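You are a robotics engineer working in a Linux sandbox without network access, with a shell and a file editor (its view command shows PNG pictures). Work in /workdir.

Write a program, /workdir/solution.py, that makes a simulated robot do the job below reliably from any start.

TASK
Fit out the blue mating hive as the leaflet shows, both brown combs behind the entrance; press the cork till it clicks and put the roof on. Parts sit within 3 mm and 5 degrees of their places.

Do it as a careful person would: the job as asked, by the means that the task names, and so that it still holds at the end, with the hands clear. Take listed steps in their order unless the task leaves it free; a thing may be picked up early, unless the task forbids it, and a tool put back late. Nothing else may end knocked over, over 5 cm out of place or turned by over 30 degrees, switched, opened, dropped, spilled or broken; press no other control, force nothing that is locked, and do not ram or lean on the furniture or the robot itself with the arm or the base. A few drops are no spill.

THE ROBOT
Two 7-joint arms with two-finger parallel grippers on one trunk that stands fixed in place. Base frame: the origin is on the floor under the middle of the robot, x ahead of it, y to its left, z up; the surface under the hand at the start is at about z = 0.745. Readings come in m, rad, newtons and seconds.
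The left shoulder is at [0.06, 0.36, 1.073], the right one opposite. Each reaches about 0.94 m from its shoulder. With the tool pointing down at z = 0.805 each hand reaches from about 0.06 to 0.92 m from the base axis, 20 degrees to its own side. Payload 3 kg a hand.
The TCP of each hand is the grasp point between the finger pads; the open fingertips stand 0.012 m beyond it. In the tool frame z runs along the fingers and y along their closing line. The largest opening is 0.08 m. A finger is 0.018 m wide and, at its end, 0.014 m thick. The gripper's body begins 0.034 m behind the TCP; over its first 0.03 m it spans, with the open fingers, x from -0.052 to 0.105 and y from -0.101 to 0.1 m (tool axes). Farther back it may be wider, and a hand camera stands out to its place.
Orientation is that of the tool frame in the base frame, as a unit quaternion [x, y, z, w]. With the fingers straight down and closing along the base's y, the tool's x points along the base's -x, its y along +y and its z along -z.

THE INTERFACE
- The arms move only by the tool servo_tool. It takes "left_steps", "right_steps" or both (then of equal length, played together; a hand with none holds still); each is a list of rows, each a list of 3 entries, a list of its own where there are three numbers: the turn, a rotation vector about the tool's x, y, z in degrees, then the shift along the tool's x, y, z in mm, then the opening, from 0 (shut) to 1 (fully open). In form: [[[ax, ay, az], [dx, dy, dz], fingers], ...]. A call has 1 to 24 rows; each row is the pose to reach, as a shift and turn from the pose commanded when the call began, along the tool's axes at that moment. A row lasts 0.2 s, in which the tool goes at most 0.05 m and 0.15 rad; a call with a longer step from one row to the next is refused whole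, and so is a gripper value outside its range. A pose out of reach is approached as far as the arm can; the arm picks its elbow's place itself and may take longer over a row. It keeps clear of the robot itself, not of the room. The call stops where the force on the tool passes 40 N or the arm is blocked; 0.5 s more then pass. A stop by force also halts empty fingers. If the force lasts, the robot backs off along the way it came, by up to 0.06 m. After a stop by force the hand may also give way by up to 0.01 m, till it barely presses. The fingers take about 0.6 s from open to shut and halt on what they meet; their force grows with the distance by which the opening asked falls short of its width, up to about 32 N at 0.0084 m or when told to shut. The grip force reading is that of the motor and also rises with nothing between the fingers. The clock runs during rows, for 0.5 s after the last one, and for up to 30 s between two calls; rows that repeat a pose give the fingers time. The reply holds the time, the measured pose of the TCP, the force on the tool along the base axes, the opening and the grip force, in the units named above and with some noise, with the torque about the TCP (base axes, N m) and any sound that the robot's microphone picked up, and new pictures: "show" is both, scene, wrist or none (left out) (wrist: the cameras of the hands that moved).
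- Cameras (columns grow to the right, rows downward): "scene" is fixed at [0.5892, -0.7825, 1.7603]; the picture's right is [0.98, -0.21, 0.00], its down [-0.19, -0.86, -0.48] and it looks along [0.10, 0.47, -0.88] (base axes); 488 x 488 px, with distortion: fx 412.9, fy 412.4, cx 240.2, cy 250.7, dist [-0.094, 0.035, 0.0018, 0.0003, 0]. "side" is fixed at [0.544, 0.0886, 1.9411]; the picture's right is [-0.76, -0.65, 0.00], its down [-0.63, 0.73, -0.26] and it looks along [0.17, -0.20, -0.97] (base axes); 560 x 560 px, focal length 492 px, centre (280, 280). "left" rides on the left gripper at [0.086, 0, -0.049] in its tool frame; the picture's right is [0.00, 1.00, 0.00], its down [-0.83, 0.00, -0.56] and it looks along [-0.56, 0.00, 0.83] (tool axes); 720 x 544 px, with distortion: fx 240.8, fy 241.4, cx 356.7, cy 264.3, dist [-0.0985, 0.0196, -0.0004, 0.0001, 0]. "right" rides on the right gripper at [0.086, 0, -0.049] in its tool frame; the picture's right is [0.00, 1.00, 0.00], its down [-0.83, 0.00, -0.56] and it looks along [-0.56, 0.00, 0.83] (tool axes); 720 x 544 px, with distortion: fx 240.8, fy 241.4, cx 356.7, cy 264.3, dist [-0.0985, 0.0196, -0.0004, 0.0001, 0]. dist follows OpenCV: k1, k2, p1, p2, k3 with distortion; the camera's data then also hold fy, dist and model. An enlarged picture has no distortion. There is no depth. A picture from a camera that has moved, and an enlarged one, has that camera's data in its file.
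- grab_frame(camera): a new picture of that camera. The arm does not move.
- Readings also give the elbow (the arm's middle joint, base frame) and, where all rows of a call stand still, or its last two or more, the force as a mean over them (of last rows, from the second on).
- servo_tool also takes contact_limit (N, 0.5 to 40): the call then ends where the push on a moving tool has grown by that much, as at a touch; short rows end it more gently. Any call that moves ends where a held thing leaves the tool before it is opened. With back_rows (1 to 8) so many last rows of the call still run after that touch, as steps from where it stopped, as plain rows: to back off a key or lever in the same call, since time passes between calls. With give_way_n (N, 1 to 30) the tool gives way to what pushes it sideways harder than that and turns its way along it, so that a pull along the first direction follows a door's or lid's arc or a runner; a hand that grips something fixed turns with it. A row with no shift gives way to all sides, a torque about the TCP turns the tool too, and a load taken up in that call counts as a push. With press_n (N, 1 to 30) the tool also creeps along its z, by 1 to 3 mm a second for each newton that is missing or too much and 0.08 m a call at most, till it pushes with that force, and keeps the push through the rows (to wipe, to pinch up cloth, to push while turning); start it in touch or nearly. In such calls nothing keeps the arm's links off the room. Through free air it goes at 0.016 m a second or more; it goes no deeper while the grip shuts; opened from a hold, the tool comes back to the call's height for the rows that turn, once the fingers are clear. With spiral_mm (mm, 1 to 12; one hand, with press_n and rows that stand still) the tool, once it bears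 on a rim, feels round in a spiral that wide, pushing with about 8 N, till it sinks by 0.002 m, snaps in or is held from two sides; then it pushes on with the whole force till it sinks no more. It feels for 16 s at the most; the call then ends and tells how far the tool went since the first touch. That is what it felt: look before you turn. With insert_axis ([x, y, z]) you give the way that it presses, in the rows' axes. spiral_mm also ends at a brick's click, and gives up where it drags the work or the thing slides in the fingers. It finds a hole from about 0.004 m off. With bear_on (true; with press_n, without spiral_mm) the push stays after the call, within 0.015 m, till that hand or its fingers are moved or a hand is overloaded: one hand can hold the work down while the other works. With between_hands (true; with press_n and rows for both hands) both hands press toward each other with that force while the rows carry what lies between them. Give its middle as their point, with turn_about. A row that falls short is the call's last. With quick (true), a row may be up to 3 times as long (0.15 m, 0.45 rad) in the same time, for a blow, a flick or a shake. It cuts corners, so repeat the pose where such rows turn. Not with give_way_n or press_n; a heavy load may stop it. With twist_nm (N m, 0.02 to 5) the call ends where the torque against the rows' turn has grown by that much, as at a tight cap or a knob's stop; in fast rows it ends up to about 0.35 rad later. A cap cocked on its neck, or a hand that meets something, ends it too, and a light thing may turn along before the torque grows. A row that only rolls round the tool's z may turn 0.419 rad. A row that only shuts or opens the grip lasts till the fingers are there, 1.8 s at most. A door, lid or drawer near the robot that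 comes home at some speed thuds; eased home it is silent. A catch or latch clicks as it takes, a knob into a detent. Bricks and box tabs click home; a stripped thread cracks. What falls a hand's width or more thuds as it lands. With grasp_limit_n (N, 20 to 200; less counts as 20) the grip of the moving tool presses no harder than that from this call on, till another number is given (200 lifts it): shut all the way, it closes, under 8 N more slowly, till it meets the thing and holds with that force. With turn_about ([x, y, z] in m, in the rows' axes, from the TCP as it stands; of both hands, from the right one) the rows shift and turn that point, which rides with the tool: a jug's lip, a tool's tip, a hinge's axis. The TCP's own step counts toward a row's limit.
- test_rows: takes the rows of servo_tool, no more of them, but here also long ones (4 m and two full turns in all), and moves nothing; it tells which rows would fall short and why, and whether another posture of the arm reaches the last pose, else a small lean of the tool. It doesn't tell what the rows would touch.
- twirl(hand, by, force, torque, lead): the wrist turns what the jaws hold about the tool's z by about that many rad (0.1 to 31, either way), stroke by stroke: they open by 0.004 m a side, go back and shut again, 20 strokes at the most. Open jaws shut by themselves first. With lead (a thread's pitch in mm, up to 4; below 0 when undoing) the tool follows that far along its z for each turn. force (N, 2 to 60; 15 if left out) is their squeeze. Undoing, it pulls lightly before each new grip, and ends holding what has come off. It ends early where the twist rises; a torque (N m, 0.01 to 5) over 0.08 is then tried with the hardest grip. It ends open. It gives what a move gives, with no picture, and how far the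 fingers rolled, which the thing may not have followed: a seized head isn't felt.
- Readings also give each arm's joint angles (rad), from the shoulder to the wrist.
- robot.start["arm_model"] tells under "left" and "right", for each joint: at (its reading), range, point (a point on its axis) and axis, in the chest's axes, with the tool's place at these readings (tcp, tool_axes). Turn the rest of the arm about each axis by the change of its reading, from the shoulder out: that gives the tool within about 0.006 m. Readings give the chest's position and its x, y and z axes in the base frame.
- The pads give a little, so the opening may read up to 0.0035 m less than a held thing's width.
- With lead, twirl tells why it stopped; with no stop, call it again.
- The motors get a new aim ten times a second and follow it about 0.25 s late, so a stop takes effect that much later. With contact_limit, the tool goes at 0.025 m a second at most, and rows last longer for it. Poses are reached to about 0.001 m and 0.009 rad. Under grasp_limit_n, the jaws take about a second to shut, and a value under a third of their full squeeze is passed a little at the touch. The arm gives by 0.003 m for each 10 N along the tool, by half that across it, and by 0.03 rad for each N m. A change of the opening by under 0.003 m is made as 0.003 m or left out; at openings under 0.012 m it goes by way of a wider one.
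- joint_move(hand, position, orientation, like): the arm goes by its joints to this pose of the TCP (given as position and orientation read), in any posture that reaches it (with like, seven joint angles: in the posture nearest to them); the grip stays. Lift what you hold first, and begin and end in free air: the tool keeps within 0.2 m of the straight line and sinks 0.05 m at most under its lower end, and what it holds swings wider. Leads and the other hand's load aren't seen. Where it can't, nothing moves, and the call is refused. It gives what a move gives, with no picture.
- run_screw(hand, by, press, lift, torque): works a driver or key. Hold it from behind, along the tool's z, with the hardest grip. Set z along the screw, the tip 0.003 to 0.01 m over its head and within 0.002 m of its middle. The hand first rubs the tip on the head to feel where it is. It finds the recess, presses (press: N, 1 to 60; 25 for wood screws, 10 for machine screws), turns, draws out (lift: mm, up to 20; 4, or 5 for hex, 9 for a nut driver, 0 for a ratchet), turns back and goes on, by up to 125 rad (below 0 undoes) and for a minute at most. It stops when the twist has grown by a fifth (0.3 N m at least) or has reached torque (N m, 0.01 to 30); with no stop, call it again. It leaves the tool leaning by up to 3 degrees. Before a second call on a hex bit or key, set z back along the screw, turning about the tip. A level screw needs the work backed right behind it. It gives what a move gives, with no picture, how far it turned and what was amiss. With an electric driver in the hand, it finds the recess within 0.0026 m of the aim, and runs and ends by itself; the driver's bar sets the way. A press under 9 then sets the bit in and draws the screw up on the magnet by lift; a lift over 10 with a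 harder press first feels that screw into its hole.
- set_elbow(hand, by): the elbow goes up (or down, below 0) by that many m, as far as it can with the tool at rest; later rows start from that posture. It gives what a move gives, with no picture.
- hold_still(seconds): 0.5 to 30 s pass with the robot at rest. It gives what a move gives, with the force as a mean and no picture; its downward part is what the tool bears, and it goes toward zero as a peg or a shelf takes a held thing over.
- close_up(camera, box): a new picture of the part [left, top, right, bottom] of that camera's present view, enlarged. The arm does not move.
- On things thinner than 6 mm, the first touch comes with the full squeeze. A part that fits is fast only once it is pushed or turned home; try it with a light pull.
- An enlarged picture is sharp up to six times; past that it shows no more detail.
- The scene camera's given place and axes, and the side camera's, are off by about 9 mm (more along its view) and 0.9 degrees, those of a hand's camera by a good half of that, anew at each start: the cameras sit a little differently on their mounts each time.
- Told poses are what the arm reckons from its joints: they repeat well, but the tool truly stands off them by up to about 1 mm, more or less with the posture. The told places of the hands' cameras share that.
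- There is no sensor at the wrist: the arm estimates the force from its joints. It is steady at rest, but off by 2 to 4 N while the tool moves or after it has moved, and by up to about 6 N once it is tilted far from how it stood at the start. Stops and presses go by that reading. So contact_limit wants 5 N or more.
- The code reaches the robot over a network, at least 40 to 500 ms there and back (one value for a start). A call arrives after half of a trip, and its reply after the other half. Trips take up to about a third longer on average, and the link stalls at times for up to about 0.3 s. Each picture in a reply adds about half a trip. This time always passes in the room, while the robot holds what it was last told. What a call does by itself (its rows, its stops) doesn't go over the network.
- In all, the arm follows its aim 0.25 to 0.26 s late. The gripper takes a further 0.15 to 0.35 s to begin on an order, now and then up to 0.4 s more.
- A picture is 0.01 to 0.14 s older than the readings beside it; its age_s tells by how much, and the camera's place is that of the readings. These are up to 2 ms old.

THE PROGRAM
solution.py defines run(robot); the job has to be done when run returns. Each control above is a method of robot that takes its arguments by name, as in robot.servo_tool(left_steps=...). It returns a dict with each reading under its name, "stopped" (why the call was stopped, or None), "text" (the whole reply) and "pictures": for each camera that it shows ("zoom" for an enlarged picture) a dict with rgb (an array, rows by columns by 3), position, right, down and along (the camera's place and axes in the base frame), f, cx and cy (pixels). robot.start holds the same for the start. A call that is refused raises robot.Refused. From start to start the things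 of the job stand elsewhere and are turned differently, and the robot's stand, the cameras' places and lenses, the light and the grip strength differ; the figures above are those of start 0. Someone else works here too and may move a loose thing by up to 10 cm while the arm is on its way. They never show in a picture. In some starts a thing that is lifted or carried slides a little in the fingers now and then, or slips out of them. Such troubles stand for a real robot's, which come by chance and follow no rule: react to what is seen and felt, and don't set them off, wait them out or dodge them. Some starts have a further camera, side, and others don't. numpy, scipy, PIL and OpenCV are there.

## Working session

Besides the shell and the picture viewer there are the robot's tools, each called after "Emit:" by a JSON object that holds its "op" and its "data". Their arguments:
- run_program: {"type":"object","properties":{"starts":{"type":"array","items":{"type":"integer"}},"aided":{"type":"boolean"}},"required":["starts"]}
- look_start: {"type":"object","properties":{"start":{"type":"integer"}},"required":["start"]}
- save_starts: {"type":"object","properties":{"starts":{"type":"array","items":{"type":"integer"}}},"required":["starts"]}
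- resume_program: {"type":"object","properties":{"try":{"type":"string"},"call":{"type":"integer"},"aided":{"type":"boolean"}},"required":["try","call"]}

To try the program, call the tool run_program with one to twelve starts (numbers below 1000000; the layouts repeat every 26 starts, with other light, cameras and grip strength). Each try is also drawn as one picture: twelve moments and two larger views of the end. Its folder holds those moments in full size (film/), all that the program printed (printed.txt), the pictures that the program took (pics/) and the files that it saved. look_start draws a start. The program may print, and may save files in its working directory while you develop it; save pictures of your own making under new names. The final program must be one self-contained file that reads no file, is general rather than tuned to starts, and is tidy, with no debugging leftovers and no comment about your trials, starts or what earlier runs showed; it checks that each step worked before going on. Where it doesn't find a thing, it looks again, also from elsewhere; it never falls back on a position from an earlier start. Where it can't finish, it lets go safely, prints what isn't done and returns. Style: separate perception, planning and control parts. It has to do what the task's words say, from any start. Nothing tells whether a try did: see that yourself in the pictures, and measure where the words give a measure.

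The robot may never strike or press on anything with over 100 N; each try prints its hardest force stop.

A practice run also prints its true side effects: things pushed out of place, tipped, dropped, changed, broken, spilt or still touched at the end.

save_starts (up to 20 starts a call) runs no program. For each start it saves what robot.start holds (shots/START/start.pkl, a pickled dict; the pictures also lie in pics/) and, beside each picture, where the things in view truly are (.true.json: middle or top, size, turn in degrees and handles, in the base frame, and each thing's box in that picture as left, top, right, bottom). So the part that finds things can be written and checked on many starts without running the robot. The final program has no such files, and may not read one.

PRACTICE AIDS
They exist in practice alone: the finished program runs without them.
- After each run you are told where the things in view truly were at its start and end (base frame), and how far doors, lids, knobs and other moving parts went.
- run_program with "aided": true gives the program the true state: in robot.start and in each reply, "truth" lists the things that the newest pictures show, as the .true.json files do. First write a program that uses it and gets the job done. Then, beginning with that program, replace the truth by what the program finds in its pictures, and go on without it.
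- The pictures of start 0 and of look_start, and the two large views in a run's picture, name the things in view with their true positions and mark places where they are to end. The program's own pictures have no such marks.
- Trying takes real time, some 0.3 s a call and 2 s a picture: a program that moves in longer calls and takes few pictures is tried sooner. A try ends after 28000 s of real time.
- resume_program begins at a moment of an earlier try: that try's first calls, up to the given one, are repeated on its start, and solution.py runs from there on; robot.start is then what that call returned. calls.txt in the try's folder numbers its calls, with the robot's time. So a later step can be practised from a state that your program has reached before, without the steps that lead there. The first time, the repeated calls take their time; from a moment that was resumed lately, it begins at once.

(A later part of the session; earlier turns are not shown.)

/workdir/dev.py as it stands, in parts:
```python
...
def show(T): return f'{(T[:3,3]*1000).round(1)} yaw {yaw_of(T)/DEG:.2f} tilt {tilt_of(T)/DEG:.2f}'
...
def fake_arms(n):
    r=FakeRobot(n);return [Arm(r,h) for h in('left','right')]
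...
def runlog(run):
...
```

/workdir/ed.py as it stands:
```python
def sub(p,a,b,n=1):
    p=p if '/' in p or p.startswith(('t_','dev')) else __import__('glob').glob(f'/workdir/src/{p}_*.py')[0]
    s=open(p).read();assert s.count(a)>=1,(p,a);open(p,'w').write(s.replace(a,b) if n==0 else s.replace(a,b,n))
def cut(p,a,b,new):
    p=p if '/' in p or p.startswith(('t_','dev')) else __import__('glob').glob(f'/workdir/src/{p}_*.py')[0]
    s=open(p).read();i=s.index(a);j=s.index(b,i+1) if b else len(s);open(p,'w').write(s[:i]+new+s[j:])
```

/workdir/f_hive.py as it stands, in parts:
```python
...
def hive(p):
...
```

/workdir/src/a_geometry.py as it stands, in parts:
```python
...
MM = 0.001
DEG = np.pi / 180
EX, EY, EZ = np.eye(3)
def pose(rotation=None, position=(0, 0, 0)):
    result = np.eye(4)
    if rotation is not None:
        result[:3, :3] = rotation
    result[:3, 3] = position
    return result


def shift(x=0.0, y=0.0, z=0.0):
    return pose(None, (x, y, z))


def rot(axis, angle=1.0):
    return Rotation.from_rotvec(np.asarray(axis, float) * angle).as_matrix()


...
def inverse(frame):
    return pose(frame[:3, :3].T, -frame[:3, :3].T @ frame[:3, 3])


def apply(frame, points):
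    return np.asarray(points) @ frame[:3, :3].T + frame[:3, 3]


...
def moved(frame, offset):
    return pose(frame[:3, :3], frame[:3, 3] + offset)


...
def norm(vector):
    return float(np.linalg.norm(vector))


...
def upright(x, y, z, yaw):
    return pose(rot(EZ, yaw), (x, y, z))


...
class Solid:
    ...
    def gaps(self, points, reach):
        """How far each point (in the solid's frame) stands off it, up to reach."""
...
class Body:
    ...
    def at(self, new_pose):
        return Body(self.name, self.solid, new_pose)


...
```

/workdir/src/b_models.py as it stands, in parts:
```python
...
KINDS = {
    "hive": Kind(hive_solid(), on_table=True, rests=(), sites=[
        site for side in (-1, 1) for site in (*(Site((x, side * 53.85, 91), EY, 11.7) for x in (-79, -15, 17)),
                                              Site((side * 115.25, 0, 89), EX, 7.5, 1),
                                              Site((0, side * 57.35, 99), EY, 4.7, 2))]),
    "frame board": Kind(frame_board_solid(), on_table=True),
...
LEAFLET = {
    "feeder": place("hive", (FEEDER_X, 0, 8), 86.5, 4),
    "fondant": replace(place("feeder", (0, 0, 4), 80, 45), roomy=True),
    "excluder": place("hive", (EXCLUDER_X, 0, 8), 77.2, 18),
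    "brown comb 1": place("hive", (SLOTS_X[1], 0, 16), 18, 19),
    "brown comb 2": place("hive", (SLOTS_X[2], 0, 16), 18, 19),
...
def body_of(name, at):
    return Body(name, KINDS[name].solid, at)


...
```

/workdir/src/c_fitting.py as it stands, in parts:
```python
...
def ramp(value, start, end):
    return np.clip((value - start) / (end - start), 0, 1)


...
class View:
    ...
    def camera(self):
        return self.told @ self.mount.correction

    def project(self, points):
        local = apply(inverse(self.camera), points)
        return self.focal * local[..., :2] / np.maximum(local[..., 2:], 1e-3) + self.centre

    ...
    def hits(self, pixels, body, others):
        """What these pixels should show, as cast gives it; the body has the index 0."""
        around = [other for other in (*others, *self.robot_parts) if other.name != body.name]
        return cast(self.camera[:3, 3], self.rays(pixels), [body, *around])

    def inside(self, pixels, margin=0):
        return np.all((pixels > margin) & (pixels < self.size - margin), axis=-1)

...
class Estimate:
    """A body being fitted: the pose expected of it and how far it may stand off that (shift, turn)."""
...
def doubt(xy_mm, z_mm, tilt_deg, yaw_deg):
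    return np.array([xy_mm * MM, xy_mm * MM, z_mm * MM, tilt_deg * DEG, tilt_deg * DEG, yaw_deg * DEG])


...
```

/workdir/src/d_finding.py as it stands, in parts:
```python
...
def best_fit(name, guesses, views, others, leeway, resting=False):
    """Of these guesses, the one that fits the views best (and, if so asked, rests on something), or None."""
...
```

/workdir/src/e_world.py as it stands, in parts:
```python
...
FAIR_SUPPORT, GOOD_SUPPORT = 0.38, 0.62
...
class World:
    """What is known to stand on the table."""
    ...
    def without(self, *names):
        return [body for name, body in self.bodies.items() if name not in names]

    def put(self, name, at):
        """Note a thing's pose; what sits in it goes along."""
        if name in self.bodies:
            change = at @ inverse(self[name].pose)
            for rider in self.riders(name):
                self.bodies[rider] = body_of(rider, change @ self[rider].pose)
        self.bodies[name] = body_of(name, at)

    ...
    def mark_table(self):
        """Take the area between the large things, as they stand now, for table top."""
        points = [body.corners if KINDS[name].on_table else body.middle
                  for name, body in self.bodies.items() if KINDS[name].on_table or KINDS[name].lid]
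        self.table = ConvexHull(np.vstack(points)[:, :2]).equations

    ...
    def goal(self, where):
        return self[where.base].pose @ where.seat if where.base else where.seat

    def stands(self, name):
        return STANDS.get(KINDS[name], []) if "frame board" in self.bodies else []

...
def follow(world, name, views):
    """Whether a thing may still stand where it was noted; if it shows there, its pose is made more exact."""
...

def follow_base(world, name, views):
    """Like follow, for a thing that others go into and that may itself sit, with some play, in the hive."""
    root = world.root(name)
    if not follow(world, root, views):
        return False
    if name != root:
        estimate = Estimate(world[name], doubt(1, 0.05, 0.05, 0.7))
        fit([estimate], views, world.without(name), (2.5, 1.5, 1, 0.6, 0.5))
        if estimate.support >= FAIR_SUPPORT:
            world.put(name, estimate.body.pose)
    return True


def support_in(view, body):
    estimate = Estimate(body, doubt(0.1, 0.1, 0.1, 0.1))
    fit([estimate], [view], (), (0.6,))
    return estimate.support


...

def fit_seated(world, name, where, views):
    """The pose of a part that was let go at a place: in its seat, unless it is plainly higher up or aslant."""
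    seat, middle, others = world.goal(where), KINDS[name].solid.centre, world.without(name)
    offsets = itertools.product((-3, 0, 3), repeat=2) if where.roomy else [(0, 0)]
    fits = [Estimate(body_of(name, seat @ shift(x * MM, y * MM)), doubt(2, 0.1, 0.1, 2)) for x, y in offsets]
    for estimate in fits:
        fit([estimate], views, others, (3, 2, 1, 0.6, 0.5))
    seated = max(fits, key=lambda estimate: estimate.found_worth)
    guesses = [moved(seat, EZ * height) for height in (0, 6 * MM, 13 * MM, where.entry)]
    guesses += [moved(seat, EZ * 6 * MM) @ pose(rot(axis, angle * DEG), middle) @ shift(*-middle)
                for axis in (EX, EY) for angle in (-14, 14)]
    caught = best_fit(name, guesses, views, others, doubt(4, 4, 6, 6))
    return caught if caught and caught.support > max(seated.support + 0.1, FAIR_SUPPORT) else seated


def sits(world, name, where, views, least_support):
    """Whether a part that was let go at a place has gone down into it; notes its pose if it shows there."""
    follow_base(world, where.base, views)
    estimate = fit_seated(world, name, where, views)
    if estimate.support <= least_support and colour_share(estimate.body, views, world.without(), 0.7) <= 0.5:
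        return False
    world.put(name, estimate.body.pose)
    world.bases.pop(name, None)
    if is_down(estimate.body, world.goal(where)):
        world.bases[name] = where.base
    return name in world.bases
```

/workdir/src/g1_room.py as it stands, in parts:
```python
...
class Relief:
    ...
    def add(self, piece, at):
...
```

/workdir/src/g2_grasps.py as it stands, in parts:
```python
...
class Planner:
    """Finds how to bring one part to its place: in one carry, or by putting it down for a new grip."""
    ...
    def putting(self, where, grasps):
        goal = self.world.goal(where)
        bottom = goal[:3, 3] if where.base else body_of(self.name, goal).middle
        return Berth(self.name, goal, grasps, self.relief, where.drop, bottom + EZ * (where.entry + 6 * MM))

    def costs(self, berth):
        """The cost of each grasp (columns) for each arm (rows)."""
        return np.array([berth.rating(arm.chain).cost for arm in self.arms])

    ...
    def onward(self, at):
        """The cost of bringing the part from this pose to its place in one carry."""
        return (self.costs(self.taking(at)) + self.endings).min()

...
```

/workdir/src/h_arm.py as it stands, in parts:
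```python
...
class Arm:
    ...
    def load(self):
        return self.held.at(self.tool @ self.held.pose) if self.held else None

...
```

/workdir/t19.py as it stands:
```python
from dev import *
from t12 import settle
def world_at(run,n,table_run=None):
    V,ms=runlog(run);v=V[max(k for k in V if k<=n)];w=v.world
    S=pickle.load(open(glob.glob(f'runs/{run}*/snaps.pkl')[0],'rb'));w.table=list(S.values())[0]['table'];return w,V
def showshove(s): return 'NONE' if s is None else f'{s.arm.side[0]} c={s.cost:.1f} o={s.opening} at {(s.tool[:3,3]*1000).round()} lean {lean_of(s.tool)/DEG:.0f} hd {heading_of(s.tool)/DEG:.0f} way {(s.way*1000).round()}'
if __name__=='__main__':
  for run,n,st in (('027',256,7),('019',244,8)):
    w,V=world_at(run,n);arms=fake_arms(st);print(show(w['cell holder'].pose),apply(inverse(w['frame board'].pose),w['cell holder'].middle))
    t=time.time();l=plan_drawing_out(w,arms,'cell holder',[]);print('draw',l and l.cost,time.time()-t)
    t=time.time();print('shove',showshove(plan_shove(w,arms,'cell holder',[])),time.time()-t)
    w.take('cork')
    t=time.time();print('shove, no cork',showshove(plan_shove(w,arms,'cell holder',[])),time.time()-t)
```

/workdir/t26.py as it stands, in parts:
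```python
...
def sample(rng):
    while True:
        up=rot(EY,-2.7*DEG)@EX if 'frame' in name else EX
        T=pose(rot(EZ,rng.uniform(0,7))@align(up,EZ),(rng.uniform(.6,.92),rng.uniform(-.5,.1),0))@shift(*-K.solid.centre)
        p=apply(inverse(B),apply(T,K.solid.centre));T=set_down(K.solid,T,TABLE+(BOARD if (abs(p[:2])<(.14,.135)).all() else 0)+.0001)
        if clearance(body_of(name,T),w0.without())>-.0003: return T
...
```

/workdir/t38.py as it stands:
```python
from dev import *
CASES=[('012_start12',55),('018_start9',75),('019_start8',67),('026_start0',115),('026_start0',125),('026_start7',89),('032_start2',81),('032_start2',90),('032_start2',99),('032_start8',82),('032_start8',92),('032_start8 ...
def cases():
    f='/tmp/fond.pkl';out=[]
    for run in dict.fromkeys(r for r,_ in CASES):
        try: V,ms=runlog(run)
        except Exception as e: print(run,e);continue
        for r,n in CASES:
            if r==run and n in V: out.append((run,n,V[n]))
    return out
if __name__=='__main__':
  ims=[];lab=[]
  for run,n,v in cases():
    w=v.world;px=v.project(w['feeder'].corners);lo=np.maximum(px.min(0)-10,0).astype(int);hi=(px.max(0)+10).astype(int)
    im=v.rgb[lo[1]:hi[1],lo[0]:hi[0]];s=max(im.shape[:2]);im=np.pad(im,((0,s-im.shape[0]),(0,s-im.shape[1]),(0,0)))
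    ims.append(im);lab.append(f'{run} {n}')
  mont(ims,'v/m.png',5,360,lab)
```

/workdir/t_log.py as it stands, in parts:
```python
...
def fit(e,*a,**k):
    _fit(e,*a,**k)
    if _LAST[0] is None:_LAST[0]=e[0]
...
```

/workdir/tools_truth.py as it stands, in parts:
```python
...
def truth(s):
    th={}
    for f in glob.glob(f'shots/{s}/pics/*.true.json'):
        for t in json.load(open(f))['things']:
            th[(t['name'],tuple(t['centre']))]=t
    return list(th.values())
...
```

View /workdir/v/m.png

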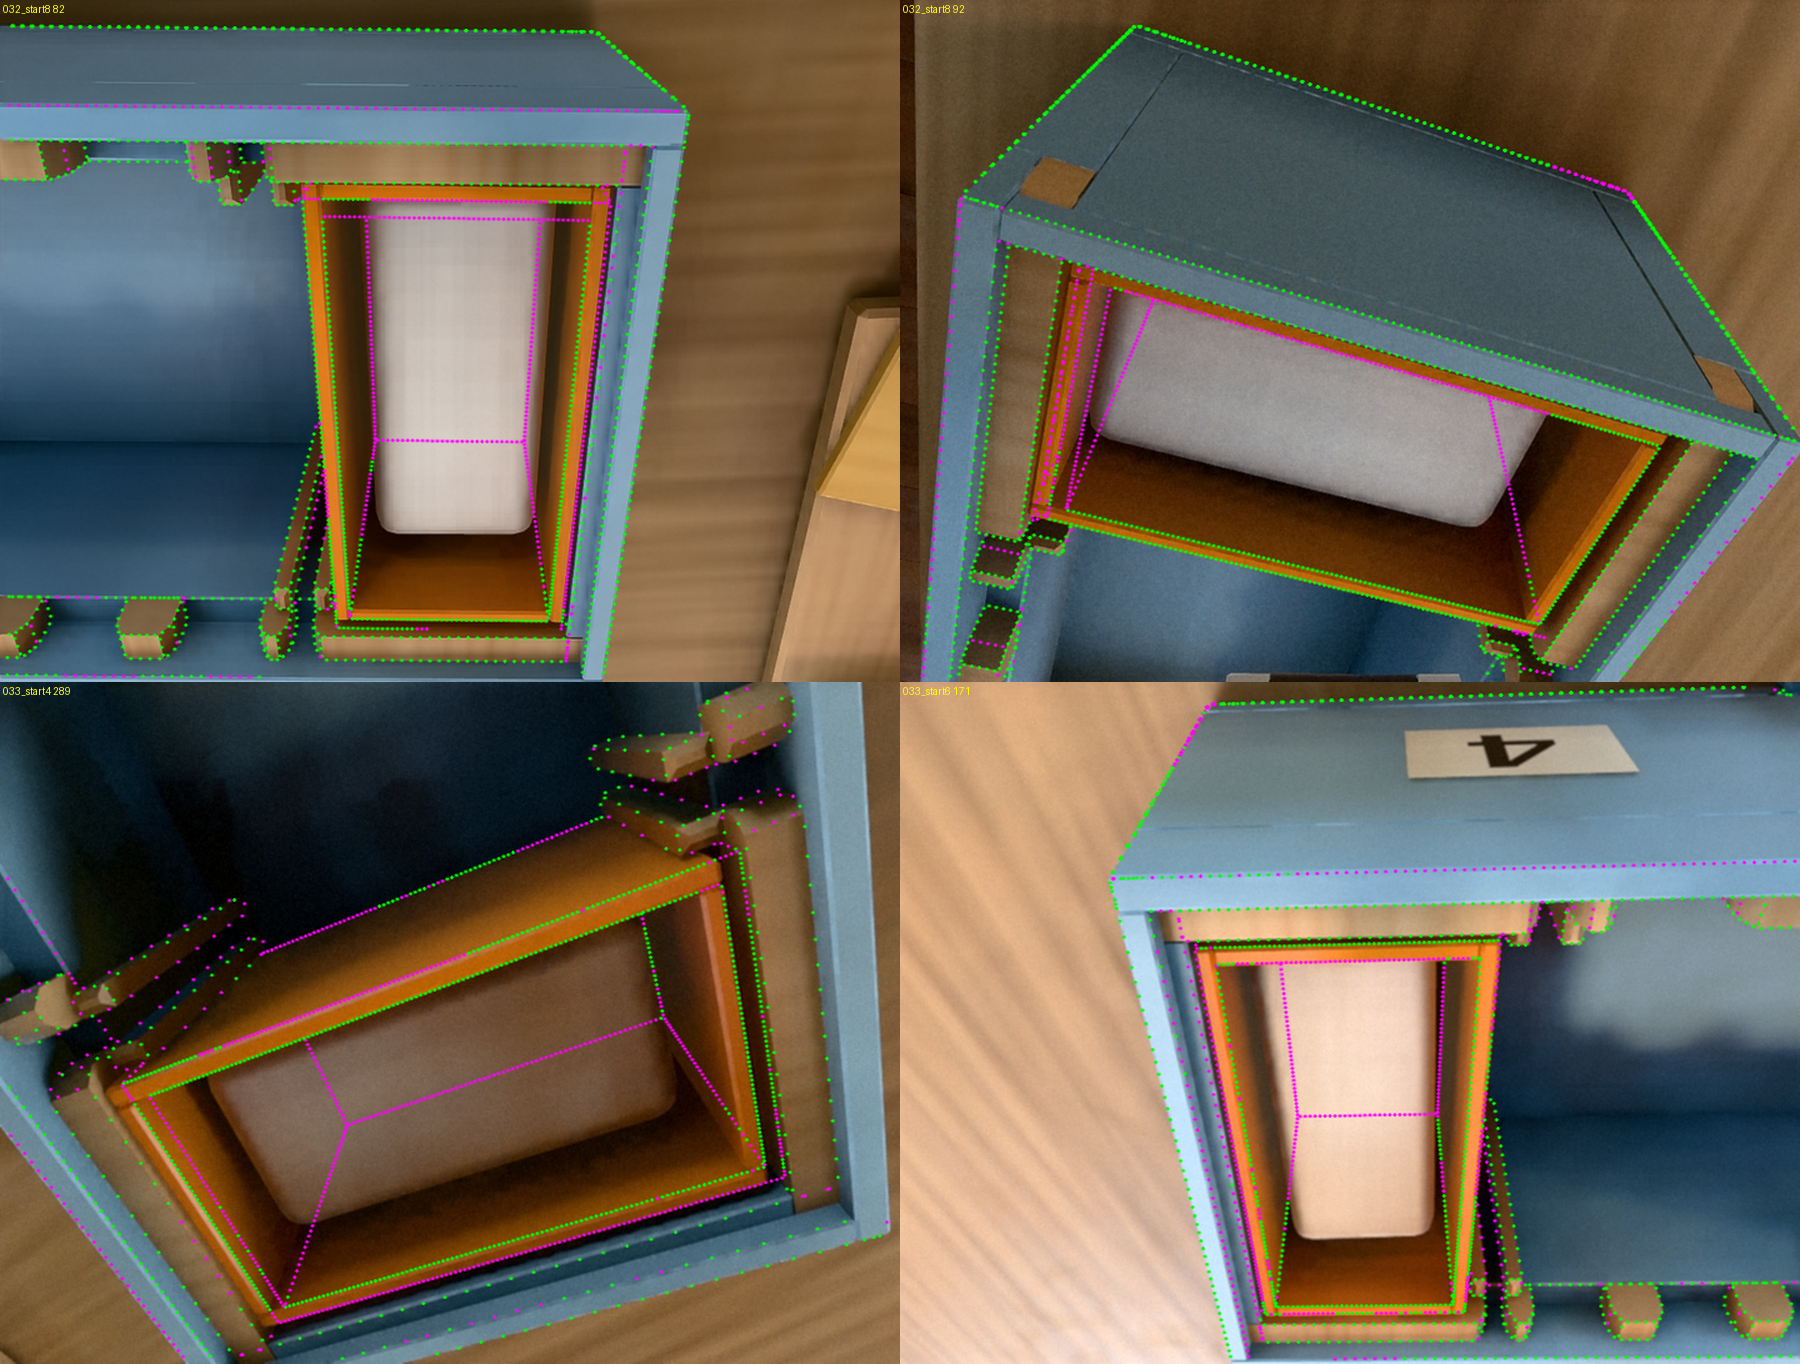

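```bash
cd /workdir; python3 - <<'E'
from ed import *
cut('e','def follow_base(','def support_in(','''def fit_with_play(body, views, others):
    """The pose of a part that lies level in its seat, a millimetre or two off the given pose."""
    fits = [Estimate(body.at(body.pose @ shift(x * MM, y * MM)), doubt(1.5, 0.05, 0.05, 1.5))
            for x, y in ((0, 0), (2, 0), (-2, 0), (0, 2), (0, -2))]
    for estimate in fits:
        fit([estimate], views, others, (2, 1.5, 1, 0.6, 0.5))
    return max(fits, key=lambda estimate: estimate.found_worth)


def follow_base(world, name, views):
    """Like follow, for a thing that others go into and that may itself sit, with some play, in the hive."""
    root = world.root(name)
    if not follow(world, root, views):
        return False
    if name != root:
        estimate = fit_with_play(world[name], views, world.without(name))
        if estimate.support >= FAIR_SUPPORT:
            world.put(name, estimate.body.pose)
    return True


''')
cut('e','def fit_seated(','def sits(','''def fit_pale_top(body, views, walls):
    """The pose of a pale part between darker walls, where its edges are soft, from the patch that its top makes."""
    solid = body.solid
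    spans = [np.arange(-half - 4 * MM, half + 4.3 * MM, 0.7 * MM) for half in solid.high[:2]]
    grid = np.array(list(itertools.product(*spans, [solid.high[2] - 1.5 * MM])))
    points, pale, seen = apply(body.pose, grid), np.zeros(len(grid)), np.zeros(len(grid))
    for view in views:
        pixels, ways = view.project(points), np.linalg.norm(points - view.camera[:3, 3], axis=1)
        shown = view.inside(pixels) & (view.hits(pixels, walls[0], walls[1:])[0] > ways + 1 * MM)
        if shown.any():
            rgb = view.sample(view.smooth, pixels[shown])
            white = max(np.percentile(rgb.min(1), 70), 0.45 * np.percentile(rgb.max(1), 70), 1)
            pale[shown] += ramp(rgb.min(1) / white, 0.15, 0.45)
            seen += shown

    def change(values):
        return upright(*values[:2] * MM, 0, values[2] * DEG)

    def patch(values):
        return seen * ramp(solid.gaps(apply(inverse(change(values)), grid), 1 * MM), 0.8 * MM, -0.6 * MM)
    best = least_squares(lambda values: np.r_[patch(values) - pale, 0.3 * values], np.zeros(3)).x
    common, either = np.minimum(patch(best), pale).sum(), np.maximum(patch(best), pale).sum() + 1
    return Estimate(body.at(body.pose @ change(best)), None, None, None, either / 10, either / 10 * (common / either) ** 5)


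def fit_seated(world, name, where, views):
    """The pose of a part that was let go at a place: in its seat, unless it is plainly higher up or aslant."""
    seat, middle, others = world.goal(where), KINDS[name].solid.centre, world.without(name)
    seated = (fit_pale_top if where.roomy else fit_with_play)(body_of(name, seat), views, others)
    guesses = [moved(seat, EZ * height) for height in (0, 6 * MM, 13 * MM, where.entry)]
    guesses += [moved(seat, EZ * 6 * MM) @ pose(rot(axis, angle * DEG), middle) @ shift(*-middle)
                for axis in (EX, EY) for angle in (-14, 14)]
    caught = best_fit(name, guesses, views, others, doubt(4, 4, 6, 6))
    return caught if caught and caught.support > max(seated.support + 0.1, FAIR_SUPPORT) else seated


''')
sub('e','''    return Estimate(body.at(body.pose @ change(best)), None, None, None, either / 10, either / 10 * (common / either) ** 5)
''','''    return Estimate(body.at(body.pose @ change(best)), doubt(1, 0, 0, 1), expected_worth=either / 10,
                    found_worth=either / 10 * (common / either) ** 5)
''')
E
cat > t41.py <<'E'
from t38 import *
C=cases();E=[]
for run,n,v in C:
    w=v.world;t0=time.time();follow_base(w,'feeder',[v]);th=v.truth['mating hive body'][0];tf=v.truth['hive feeder'][0];R=w['hive'].pose[:3,:3]
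    est=(w['feeder'].middle-w['hive'].middle)@R/MM-(85,12.65,0);tr=(np.array(tf['centre'])-th['centre'])@R/MM-(85,12.65,0)
    e=fit_seated(w,'fondant',LEAFLET['fondant'],[v]);t=v.truth['bee fondant'][0]
    e2=(e.body.middle-w['feeder'].middle)@R/MM;t2=(np.array(t['centre'])-tf['centre'])@R/MM;E.append([*(est-tr)[:2],*(e2-t2)[:2]])
    print(run,n,'feeder err',(est-tr)[:2].round(1),'fondant err',(e2-t2)[:2].round(1),f'{e.support:.2f} {time.time()-t0:.1f}s')
print(np.sqrt(np.mean(np.square(E),0)))
# empty feeder
for run,n in (('033_start1',68),('033_start4',287),('032_start8',82)):
    V,ms=runlog(run);ks=[k for k in V if k<n and V[k].world.bases.get('feeder')=='hive' and V[k].load][-3:]
    print(run,[(k,round(float(fit_pale_top(body_of('fondant',V[k].world.goal(LEAFLET['fondant'])),[V[k]],V[k].world.without('fondant')).support),2)) for k in ks])
E
python3 t41.py
```

```text
012_start12 55 feeder err [-0.3  0. ] fondant err [-0.7  0.9] 0.85 0.9s
018_start9 75 feeder err [-0.7  0.2] fondant err [ 0.2 -0.2] 0.90 0.8s
019_start8 67 feeder err [0.5 0.4] fondant err [-1.4 -0.5] 0.78 1.0s
026_start0 115 feeder err [-0.3 -0.6] fondant err [1.  0.5] 0.84 0.9s
026_start0 125 feeder err [-0.3 -0. ] fondant err [ 0.1 -0.2] 0.88 0.9s
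026_start7 89 feeder err [0.4 0.6] fondant err [0.1 0.3] 0.81 0.8s
032_start2 81 feeder err [-0.   0.6] fondant err [-0.4 -0.4] 0.80 1.9s
032_start2 90 feeder err [0.2 0.1] fondant err [ 1.1 -0. ] 0.87 0.9s
032_start2 99 feeder err [0.1 0.1] fondant err [0.9 0.8] 0.87 0.9s
032_start8 82 feeder err [0.  0.2] fondant err [ 0.1 -0.2] 0.87 0.8s
032_start8 92 feeder err [-0.1  0. ] fondant err [-0.3 -0.5] 0.87 0.8s
032_start8 101 feeder err [-0.1  0. ] fondant err [-1.  -0.4] 0.88 0.8s
033_start1 68 feeder err [0.5 0.3] fondant err [0.4 0.3] 0.75 0.9s
033_start1 77 feeder err [0.7 0.4] fondant err [-0.4 -0.8] 0.88 0.9s
033_start3 68 feeder err [0.1 0.3] fondant err [ 0.8 -0. ] 0.87 0.8s
033_start4 287 feeder err [0.4 2.3] fondant err [0.2 0.8] 0.81 0.9s
033_start4 289 feeder err [0.4 2.8] fondant err [ 0.4 -2.3] 0.62 1.7s
033_start4 291 feeder err [0.7 2.4] fondant err [-0.1 -0.8] 0.80 1.0s
033_start6 171 feeder err [ 0.1 -0.4] fondant err [-0.3  1.1] 0.83 0.9s
033_start6 180 feeder err [ 0.3 -0.4] fondant err [0.5 0. ] 0.85 0.8s
[0.368 1.023 0.639 0.75 ]
033_start1 [(62, 0.0), (63, 0.0)]
033_start4 [(257, 0.0), (280, 0.0), (282, 0.0)]
032_start8 [(76, 0.01), (77, 0.0)]
```

```bash
cd /workdir; cat t28.py t29.py; cat /tmp/t29/a.txt | cut -c1-260 | head -90
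```

```text
"""gate: offline chain with a quasi-static fall"""
from t19 import *
COG=np.array([0,-3.6,32.2])*MM
def fall(w,n):
    b=w[n];T=b.pose;P=b.solid.points-COG;u=T[2,:3].copy();u0=u.copy();h=lambda u:-(P@u.T).min(0)
    rng=np.random.default_rng(0)
    for _ in range(400):
        c=unit(u+0.012*unit(rng.normal(size=(200,3))));k=h(c).argmin()
        if h(c[k])<h(u): u=c[k]
    R=align(T[:3,:3]@u,EZ)@T[:3,:3];c=apply(T,COG)
    level=float(Relief(w.without(n)).under(c))
    w.put(n,set_down(b.solid,pose(R,c)@shift(*-COG),level));return f'up {u0.round(2)}->{u.round(2)}'
def chain(w,arms,n='gate',verbose=True):
    pl=LEAFLET[n];out=[];failed=[];t=time.time()
    for rep in range(8):
        P=Planner(w,arms,n,pl);l=P.from_table([])
        if l is None:
            if not np.isfinite(P.endings.min()): out.append('NO ENDING');break
            l=plan_drawing_out(w,arms,n,failed);c=l.cost if l else np.inf
            if c>4 and KINDS[n].solid.radius>.045 and (d:=plan_drag(w,arms,n)): out.append(f'drag({c:.1f}|{(d[2]*1000).round()})');w.put(n,moved(w[n].pose,d[2]));fall(w,n);continue
            if c>4 and (s:=plan_shove(w,arms,n,[])): out.append(f'shove({c:.1f})');w.put(n,moved(w[n].pose,s.way*(1-.004/norm(s.way))));fall(w,n);continue
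            if c>4 and (cl:=plan_clearing(w,arms,n,[])): out.append(f'clear({cl[0]},{c:.1f})');w.take(cl[0]);continue
            if l is None: out.append('STUCK');break
            failed.append(l.grasp);a=l.arm;a.held=body_of(n,inverse(l.grasp.hold));a.grasp=l.grasp;a.tool=l.start@l.grasp.hold;l0=lean_of(a.tool);w.take(n)
            tool=plan_setting_down(Planner(w,arms,n,pl),a);w.put(n,tool@a.held.pose);a.held=None
            out.append(f'DRAW c={c:.1f} w={l.grasp.width/MM:.0f} lean {l0/DEG:.0f}>{lean_of(tool)/DEG:.0f} {(w[n].middle[:2]*1000).round()} {fall(w,n)}');continue
        out.append(f'{l.arm.side[0]} c={l.cost:.0f} w={l.grasp.width/MM:.0f} lean {lean_of(l.start@l.grasp.hold)/DEG:.0f}>{lean_of(w.goal(l.where)@l.grasp.hold)/DEG:.0f} {l.where.base}')
        if l.where.base==pl.base:break
        w.put(n,w.goal(l.where))
        if l.where.base: w.bases[n]=l.where.base
        else: w.bases.pop(n,None);out[-1]+=f' {(w[n].middle[:2]*1000).round()} '+fall(w,n)
    else: out.append('LOOP')
    print(*out,f'{time.time()-t:.0f}s',sep='\n    ',flush=True)
if __name__=='__main__':
    for a in sys.argv[1:]:
        run,n,st=a.split(',');w,V=world_at(run,int(n));print(a,end='');chain(w,fake_arms(int(st)))
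"""synthetic: the gate lying at random near its stand, in the logged worlds"""
from t28 import *
CASES=[('032_start2',2),('032_start8',8),('026_start7',7),('026_start0',0),('018',9)]
K=KINDS['gate']
for seed in eval(sys.argv[1]):
    run,st=CASES[seed%len(CASES)];S=pickle.load(open(glob.glob(f'runs/{run}*/snaps.pkl')[0],'rb'))['gate']
    w=World();w.bodies={n:body_of(n,T) for n,T in S['poses'].items()};w.bases=dict(S['bases']);w.bases.pop('gate',None)
    if 'table' in S: w.table=S['table']
    else: w.mark_table()
    rng=np.random.default_rng(seed);B=w['frame board'].pose;home=w.goal(STANDS[K][0])[:3,3]
    while True:
        a,r=rng.uniform(0,2*np.pi),rng.uniform(30,80)*MM;up=[(0,.91,.41),(0,-1,0),(.82,.57,0),(-.82,.57,0),(0,.91,.41)][rng.integers(5)]
        T=pose(rot(EZ,rng.uniform(0,7))@align(up,EZ),home+rot(EZ,a)@EX*r)@shift(*-K.solid.centre)
        p=apply(inverse(B),apply(T,K.solid.centre));T=set_down(K.solid,T,TABLE+(BOARD if (abs(p[:2])<(.14,.135)).all() else 0)+.0001)
        if clearance(body_of('gate',T),w.without('gate'))>-.0003 and apply(T,K.solid.centre)[0]>.555: break
    w.put('gate',T);print(seed,st,up,(w['gate'].middle*1000).round(),f'{yaw_of(T)/DEG:.0f}',end=' ');chain(w,fake_arms(st))
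0 2 (0, 0.91, 0.41) [ 650. -515.  762.] -117 DRAW c=0.8 w=43 lean 12>12 [ 645. -585.] up [-0.    0.91  0.41]->[0.   0.91 0.41]
    r c=10 w=40 lean 36>30 frame board
    r c=2 w=16 lean 30>30 hive
    18s
1 8 (0, 0.91, 0.41) [ 595. -367.  750.] 20 r c=15 w=40 lean 36>30 frame board
    r c=5 w=16 lean 0>0 hive
    5s
2 7 (0, 0.91, 0.41) [ 608. -467.  750.] 75 r c=13 w=40 lean 36>30 frame board
    r c=4 w=16 lean 0>0 hive
    6s
3 0 (-0.82, 0.57, 0) [ 625. -440.  770.] -100 DRAW c=0.3 w=53 lean 6>6 [ 660. -240.] up [-0.82  0.57 -0.  ]->[-0.78  0.62  0.  ]
    DRAW c=0.3 w=52 lean 18>18 [ 675. -510.] up [-0.78  0.62  0.  ]->[-0.78  0.62  0.  ]
    DRAW c=0.7 w=56 lean 18>18 [ 675. -510.] up [-0.78  0.62  0.  ]->[-0.78  0.62  0.  ]
    DRAW c=1.2 w=52 lean 42>42 [ 675. -510.] up [-0.78  0.62  0.  ]->[-0.78  0.62  0.  ]
    DRAW c=1.9 w=58 lean 6>6 [ 675. -510.] up [-0.78  0.62  0.  ]->[-0.78  0.62  0.  ]
    DRAW c=2.3 w=52 lean 18>18 [ 675. -510.] up [-0.78  0.62  0.  ]->[-0.78  0.62  0.  ]
    DRAW c=2.7 w=56 lean 18>18 [ 675. -510.] up [-0.78  0.62  0.  ]->[-0.78  0.62  0.  ]
    DRAW c=3.2 w=52 lean 42>42 [ 675. -510.] up [-0.78  0.62  0.  ]->[-0.78  0.62  0.  ]
    LOOP
    297s
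4 9 (0, -1, 0) [ 656. -290.  756.] 2 DRAW c=0.4 w=16 lean 24>24 [675.  45.] up [-0. -1.  0.]->[-0. -1.  0.]
    DRAW c=0.0 w=16 lean 6>6 [675.  45.] up [-0. -1.  0.]->[-0. -1.  0.]
    DRAW c=0.1 w=20 lean 0>0 [675.  45.] up [-0. -1.  0.]->[-0. -1.  0.]
    DRAW c=0.1 w=16 lean 0>0 [675.  45.] up [-0. -1.  0.]->[-0. -1.  0.]
    DRAW c=0.1 w=20 lean 0>0 [675.  45.] up [-0. -1.  0.]->[-0. -1.  0.]
    DRAW c=0.0 w=16 lean 0>0 [675.  45.] up [-0. -1.  0.]->[-0. -1.  0.]
    DRAW c=0.1 w=20 lean 0>0 [675.  45.] up [-0. -1.  0.]->[-0. -1.  0.]
    DRAW c=0.1 w=16 lean 0>0 [675.  45.] up [-0. -1.  0.]->[-0. -1.  0.]
    LOOP
    159s
5 2 (0.82, 0.57, 0) [ 645. -512.  770.] 115 DRAW c=0.5 w=52 lean 24>33 [ 630. -315.] up [0.11 0.91 0.39]->[0.   0.91 0.41]
    r c=13 w=40 lean 21>45 frame board
    r c=2 w=16 lean 30>30 hive
    29s
6 8 (0.82, 0.57, 0) [ 641. -305.  758.] 21 r c=28 w=52 lean 25>38 None [ 705. -510.] up [0.   0.91 0.42]->[0.   0.91 0.41]
    r c=14 w=40 lean 36>30 frame board
    r c=5 w=16 lean 0>0 hive
    12s
7 7 (0.82, 0.57, 0) [ 609. -481.  758.] 90 DRAW c=0.1 w=52 lean 6>6 [ 705. -585.] up [0.82 0.57 0.  ]->[0.78 0.62 0.  ]
    DRAW c=0.2 w=53 lean 12>12 [ 705. -585.] up [0.78 0.62 0.  ]->[0.78 0.62 0.  ]
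    DRAW c=1.1 w=53 lean 36>36 [ 705. -585.] up [0.78 0.62 0.  ]->[0.78 0.62 0.  ]
    DRAW c=2.2 w=53 lean 12>12 [ 705. -585.] up [0.78 0.62 0.  ]->[0.78 0.62 0.  ]
    DRAW c=2.2 w=52 lean 12>35 [ 705. -585.] up [0.49 0.85 0.21]->[-0.    0.91  0.41]
    r c=10 w=40 lean 36>30 frame board
    r c=2 w=16 lean 30>30 hive
    131s
8 0 (0, 0.91, 0.41) [ 595. -292.  750.] -44 r c=25 w=40 lean 6>5 None [ 675. -510.] up [0.   0.91 0.42]->[0.   0.91 0.41]
    r c=15 w=40 lean 36>30 frame board
    r c=6 w=16 lean 0>0 hive
    13s
9 9 (-0.82, 0.57, 0) [ 607. -430.  770.] -15 DRAW c=0.1 w=58 lean 6>33 [ 660. -495.] up [-0.32  0.89  0.31]->[0.   0.91 0.41]
    r c=11 w=40 lean 36>30 frame board
    r c=2 w=16 lean 15>15 hive
    28s
10 2 (0, -1, 0) [ 589. -390.  756.] 100 DRAW c=0.0 w=17 lean 0>0 [ 705. -300.] up [ 0. -1.  0.]->[ 0. -1.  0.]
    DRAW c=0.1 w=17 lean 0>0 [ 705. -300.] up [ 0. -1.  0.]->[ 0. -1.  0.]
    DRAW c=0.2 w=20 lean 6>6 [ 705. -300.] up [ 0. -1.  0.]->[ 0. -1.  0.]
    DRAW c=0.0 w=17 lean 0>0 [ 705. -300.] up [ 0. -1.  0.]->[ 0. -1.  0.]
    DRAW c=0.5 w=18 lean 18>18 [ 705. -300.] up [ 0. -1.  0.]->[ 0. -1.  0.]
    DRAW c=0.7 w=20 lean 0>0 [ 705. -300.] up [ 0. -1. -0.]->[ 0. -1. -0.]
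    DRAW c=0.5 w=18 lean 12>12 [ 705. -300.] up [ 0. -1. -0.]->[ 0. -1. -0.]
    DRAW c=0.0 w=17 lean 6>6 [ 705. -300.] up [ 0. -1. -0.]->[ 0. -1. -0.]
    LOOP
    181s
11 8 (-0.82, 0.57, 0) [ 609. -366.  758.] 110 DRAW c=0.1 w=52 lean 0>36 [ 705. -510.] up [-0.37  0.88  0.29]->[-0.    0.91  0.41]
    r c=15 w=40 lean 51>15 frame board
    r c=5 w=16 lean 0>0 hive
    30s
12 7 (0, 0.91, 0.41) [ 662. -351.  750.] 72 shove(inf)
    shove(4.1)
    DRAW c=4.1 w=56 lean 0>0 [ 705. -585.] up [-0.    0.91  0.41]->[-0.    0.91  0.41]
    r c=14 w=40 lean 51>15 frame board
    r c=4 w=16 lean 0>0 hive
    63s
13 0 (0.82, 0.57, 0) [ 653. -413.  770.] 100 DRAW c=0.1 w=53 lean 0>0 [ 675. -510.] up [0.82 0.57 0.  ]->[0.78 0.62 0.  ]
    DRAW c=0.3 w=53 lean 18>18 [ 675. -510.] up [0.78 0.62 0.  ]->[0.78 0.62 0.  ]
    DRAW c=0.6 w=53 lean 24>24 [ 675. -510.] up [0.78 0.62 0.  ]->[0.78 0.62 0.  ]
    DRAW c=1.4 w=57 lean 36>36 [ 675. -510.] up [0.78 0.62 0.  ]->[0.78 0.62 0.  ]
    DRAW c=1.5 w=54 lean 36>36 [ 675. -510.] up [0.78 0.62 0.  ]->[0.78 0.62 0.  ]
    DRAW c=2.3 w=53 lean 18>18 [ 675. -510.] up [0.78 0.62 0.  ]->[0.78 0.62 0.  ]
    DRAW c=2.6 w=53 lean 24>24 [ 675. -510.] up [0.78 0.62 0.  ]->[0.78 0.62 0.  ]
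    DRAW c=2.7 w=54 lean 0>0 [ 675. -510.] up [0.78 0.62 0.  ]->[0.78 0.62 0.  ]
    LOOP
    155s
14 9 (0.82, 0.57, 0) [ 585. -300.  758.] -30 r c=28 w=52 lean 25>38 None [ 660. -495.] up [0.   0.91 0.42]->[0.   0.91 0.41]
    r c=14 w=40 lean 21>45 frame board
    r c=2 w=16 lean 15>15 hive
    13s
15 2 (0, -1, 0) [ 596. -512.  768.] 18 DRAW c=0.0 w=16 lean 0>0 [ 705. -300.] up [ 0. -1.  0.]->[ 0. -1.  0.]
    DRAW c=0.4 w=20 lean 0>0 [ 705. -300.] up [ 0. -1.  0.]->[ 0. -1.  0.]
```

```bash
cd /workdir; cat > t42.py <<'E'
from t28 import *
K=KINDS['gate'];n='gate'
def gw(run):
    S=pickle.load(open(glob.glob(f'runs/{run}*/snaps.pkl')[0],'rb'))['gate']
    w=World();w.bodies={n:body_of(n,T) for n,T in S['poses'].items()};w.bases=dict(S['bases']);w.bases.pop('gate',None)
    if 'table' in S: w.table=S['table']
    else: w.mark_table()
    return w
def gs(g): return f'w{g.width/MM:.0f} {(g.hold[:3,3]/MM).round().astype(int).tolist()} ap {g.hold[:3,2].round(2)}'
if __name__=='__main__':
  for run,st in [('032_start2',2),('032_start8',8),('026_start7',7),('026_start0',0),('018',9)]:
    w=gw(run);arms=fake_arms(st);P=Planner(w,arms,n,LEAFLET[n]);t=time.time()
    print(run,'hive',show(w['hive'].pose),'board',show(w['frame board'].pose),len(P.grasps))
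    ang=lambda g:int(round(np.arctan2(g.hold[1,2],-g.hold[2,2])/DEG))
    def summ(c): 
        c=c.min(0);d={}
        for g,x in zip(P.grasps,c):
            if np.isfinite(x): d.setdefault((round(g.width/MM),abs(round(g.hold[0,1]))),set()).add(ang(g))
        return {k:sorted(v) for k,v in d.items()}
    print('  endings',summ(P.endings))
    for where in w.stands(n): print('  stand put',summ(P.costs(P.putting(where,P.grasps))),'onward',P.onward(w.goal(where)).round(1))
    R=P.routes;print('  routes',time.time()-t)
    for up in K.rests:
        r=[(round(float(c),1),(wh.seat[:2,3]*1000).round().tolist()) for wh,c in R if not wh.base and wh.seat[2,:3]@up>.99];print('    ',up.round(2),len(r),sum(np.isfinite(x[0]) for x in r),r[:3])
    tk=np.min([tk for wh,tk in P.takings if not wh.base and wh.seat[2,:3]@-EY>.99],axis=0);print('  take from back',summ(tk))
E
python3 t42.py
```

```text
032_start2 hive [ 706.7 -151.4  744.8] yaw -6.58 tilt 0.18 board [ 726.4 -530.5  745. ] yaw -91.27 tilt 0.04 1217
  endings {(16, 1): [0, 15, 30, 45]}
  stand put {(16, 1): [0, 15, 30], (21, 0): [0], (40, 1): [-45, -30, -15, 0, 15, 30], (4, 0): [0]} onward 1.5
  stand put {(16, 1): [0, 15, 30], (21, 0): [0], (40, 1): [-30, -15, 0, 15, 30, 45], (4, 0): [0]} onward 4.1
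  routes 5.2774248123168945
     [-0. -1. -0.] 32 0 [(inf, [705.0, -326.0]), (inf, [645.0, -611.0]), (inf, [780.0, -341.0])]
     [0. 1. 0.] 32 0 [(inf, [705.0, -274.0]), (inf, [645.0, -559.0]), (inf, [780.0, -289.0])]
     [0.   0.91 0.42] 32 8 [(17.2, [664.0, -566.0]), (17.2, [672.0, -585.0]), (20.0, [724.0, -281.0])]
  take from back {(16, 1): [45, 60, 75, 90, 105, 120, 135]}
032_start8 hive [689.8 -59.4 744.6] yaw 87.02 tilt 0.12 board [ 778.8 -444.7  745. ] yaw -90.50 tilt 0.05 1217
  endings {(16, 1): [0]}
  stand put {(16, 1): [0, 15, 30], (21, 0): [0], (40, 1): [-45, -30, -15, 0, 15, 30], (4, 0): [0]} onward 3.7
  stand put {(16, 1): [0, 15, 30], (21, 0): [0], (40, 1): [-30, -15, 0, 15, 30, 45], (4, 0): [0]} onward 4.8
  routes 5.354218006134033
     [-0. -1. -0.] 32 0 [(inf, [705.0, -536.0]), (inf, [720.0, -266.0]), (inf, [885.0, -206.0])]
     [0. 1. 0.] 32 0 [(inf, [705.0, -484.0]), (inf, [720.0, -214.0]), (inf, [885.0, -154.0])]
     [0.   0.91 0.42] 32 5 [(19.3, [724.0, -491.0]), (19.3, [732.0, -510.0]), (21.1, [724.0, -529.0])]
  take from back {(16, 1): [60, 75, 90, 105, 120, 135]}
026_start7 hive [ 750.2 -210.8  745.3] yaw -23.70 tilt 0.14 board [ 773.3 -505.4  745. ] yaw -87.22 tilt 0.30 1217
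  endings {(16, 1): [0, 15, 30, 45]}
  stand put {(16, 1): [0, 15, 30], (21, 0): [0], (40, 1): [-30, -15, 0, 15, 30], (4, 0): [0]} onward 1.5
  stand put {(16, 1): [0, 15, 30], (21, 0): [0], (40, 1): [-30, -15, 0, 15, 30], (4, 0): [0]} onward 4.2
  routes 6.222495079040527
     [-0. -1. -0.] 32 18 [(14.6, [783.0, 228.0]), (22.6, [735.0, 341.0]), (22.7, [732.0, 303.0])]
     [0. 1. 0.] 32 0 [(inf, [780.0, -4.0]), (inf, [735.0, 341.0]), (inf, [705.0, -559.0])]
     [0.   0.91 0.42] 32 4 [(17.2, [724.0, -566.0]), (17.2, [732.0, -585.0]), (17.3, [724.0, -604.0])]
  take from back {(16, 1): [45, 60, 75, 90, 105, 120, 135]}
026_start0 hive [704.9 -47.4 745.3] yaw 115.40 tilt 0.08 board [ 742.9 -439.7  745.1] yaw -87.16 tilt 0.03 1217
  endings {(16, 1): [0]}
  stand put {(16, 1): [0, 15, 30], (21, 0): [0], (40, 1): [-30, -15, 0, 15, 30], (4, 0): [0]} onward 5.8
  stand put {(21, 0): [0], (40, 1): [-30, -15, 0, 15, 30], (4, 0): [0]} onward inf
  routes 4.796200752258301
     [-0. -1. -0.] 32 0 [(inf, [660.0, -266.0]), (inf, [675.0, -536.0]), (inf, [735.0, -266.0])]
     [0. 1. 0.] 32 0 [(inf, [660.0, -214.0]), (inf, [675.0, -484.0]), (inf, [735.0, -214.0])]
     [0.   0.91 0.42] 32 4 [(22.6, [694.0, -491.0]), (22.6, [702.0, -510.0]), (23.5, [649.0, -146.0])]
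  take from back {(16, 1): [45, 60, 75, 90, 105, 120, 135]}
018 hive [ 749.9 -115.8  744.6] yaw -4.95 tilt 0.12 board [ 733.9 -433.5  744.9] yaw -87.45 tilt 0.03 1217
  endings {(16, 1): [0, 15, 30]}
  stand put {(16, 1): [0, 15, 30], (21, 0): [0], (40, 1): [-45, -30, -15, 0, 15, 30], (4, 0): [0]} onward 2.5
  stand put {(16, 1): [0, 15, 30], (21, 0): [0], (40, 1): [-30, -15, 0, 15, 30, 45], (4, 0): [0]} onward 3.9
  routes 4.785872459411621
     [-0. -1. -0.] 32 0 [(inf, [675.0, 19.0]), (inf, [750.0, 4.0]), (inf, [660.0, -521.0])]
     [0. 1. 0.] 32 0 [(inf, [675.0, 71.0]), (inf, [750.0, 56.0]), (inf, [660.0, -469.0])]
     [0.   0.91 0.42] 32 4 [(18.1, [679.0, -476.0]), (18.1, [687.0, -495.0]), (18.8, [694.0, 26.0])]
  take from back {(16, 1): [45, 60, 75, 90, 105, 120, 135]}
```

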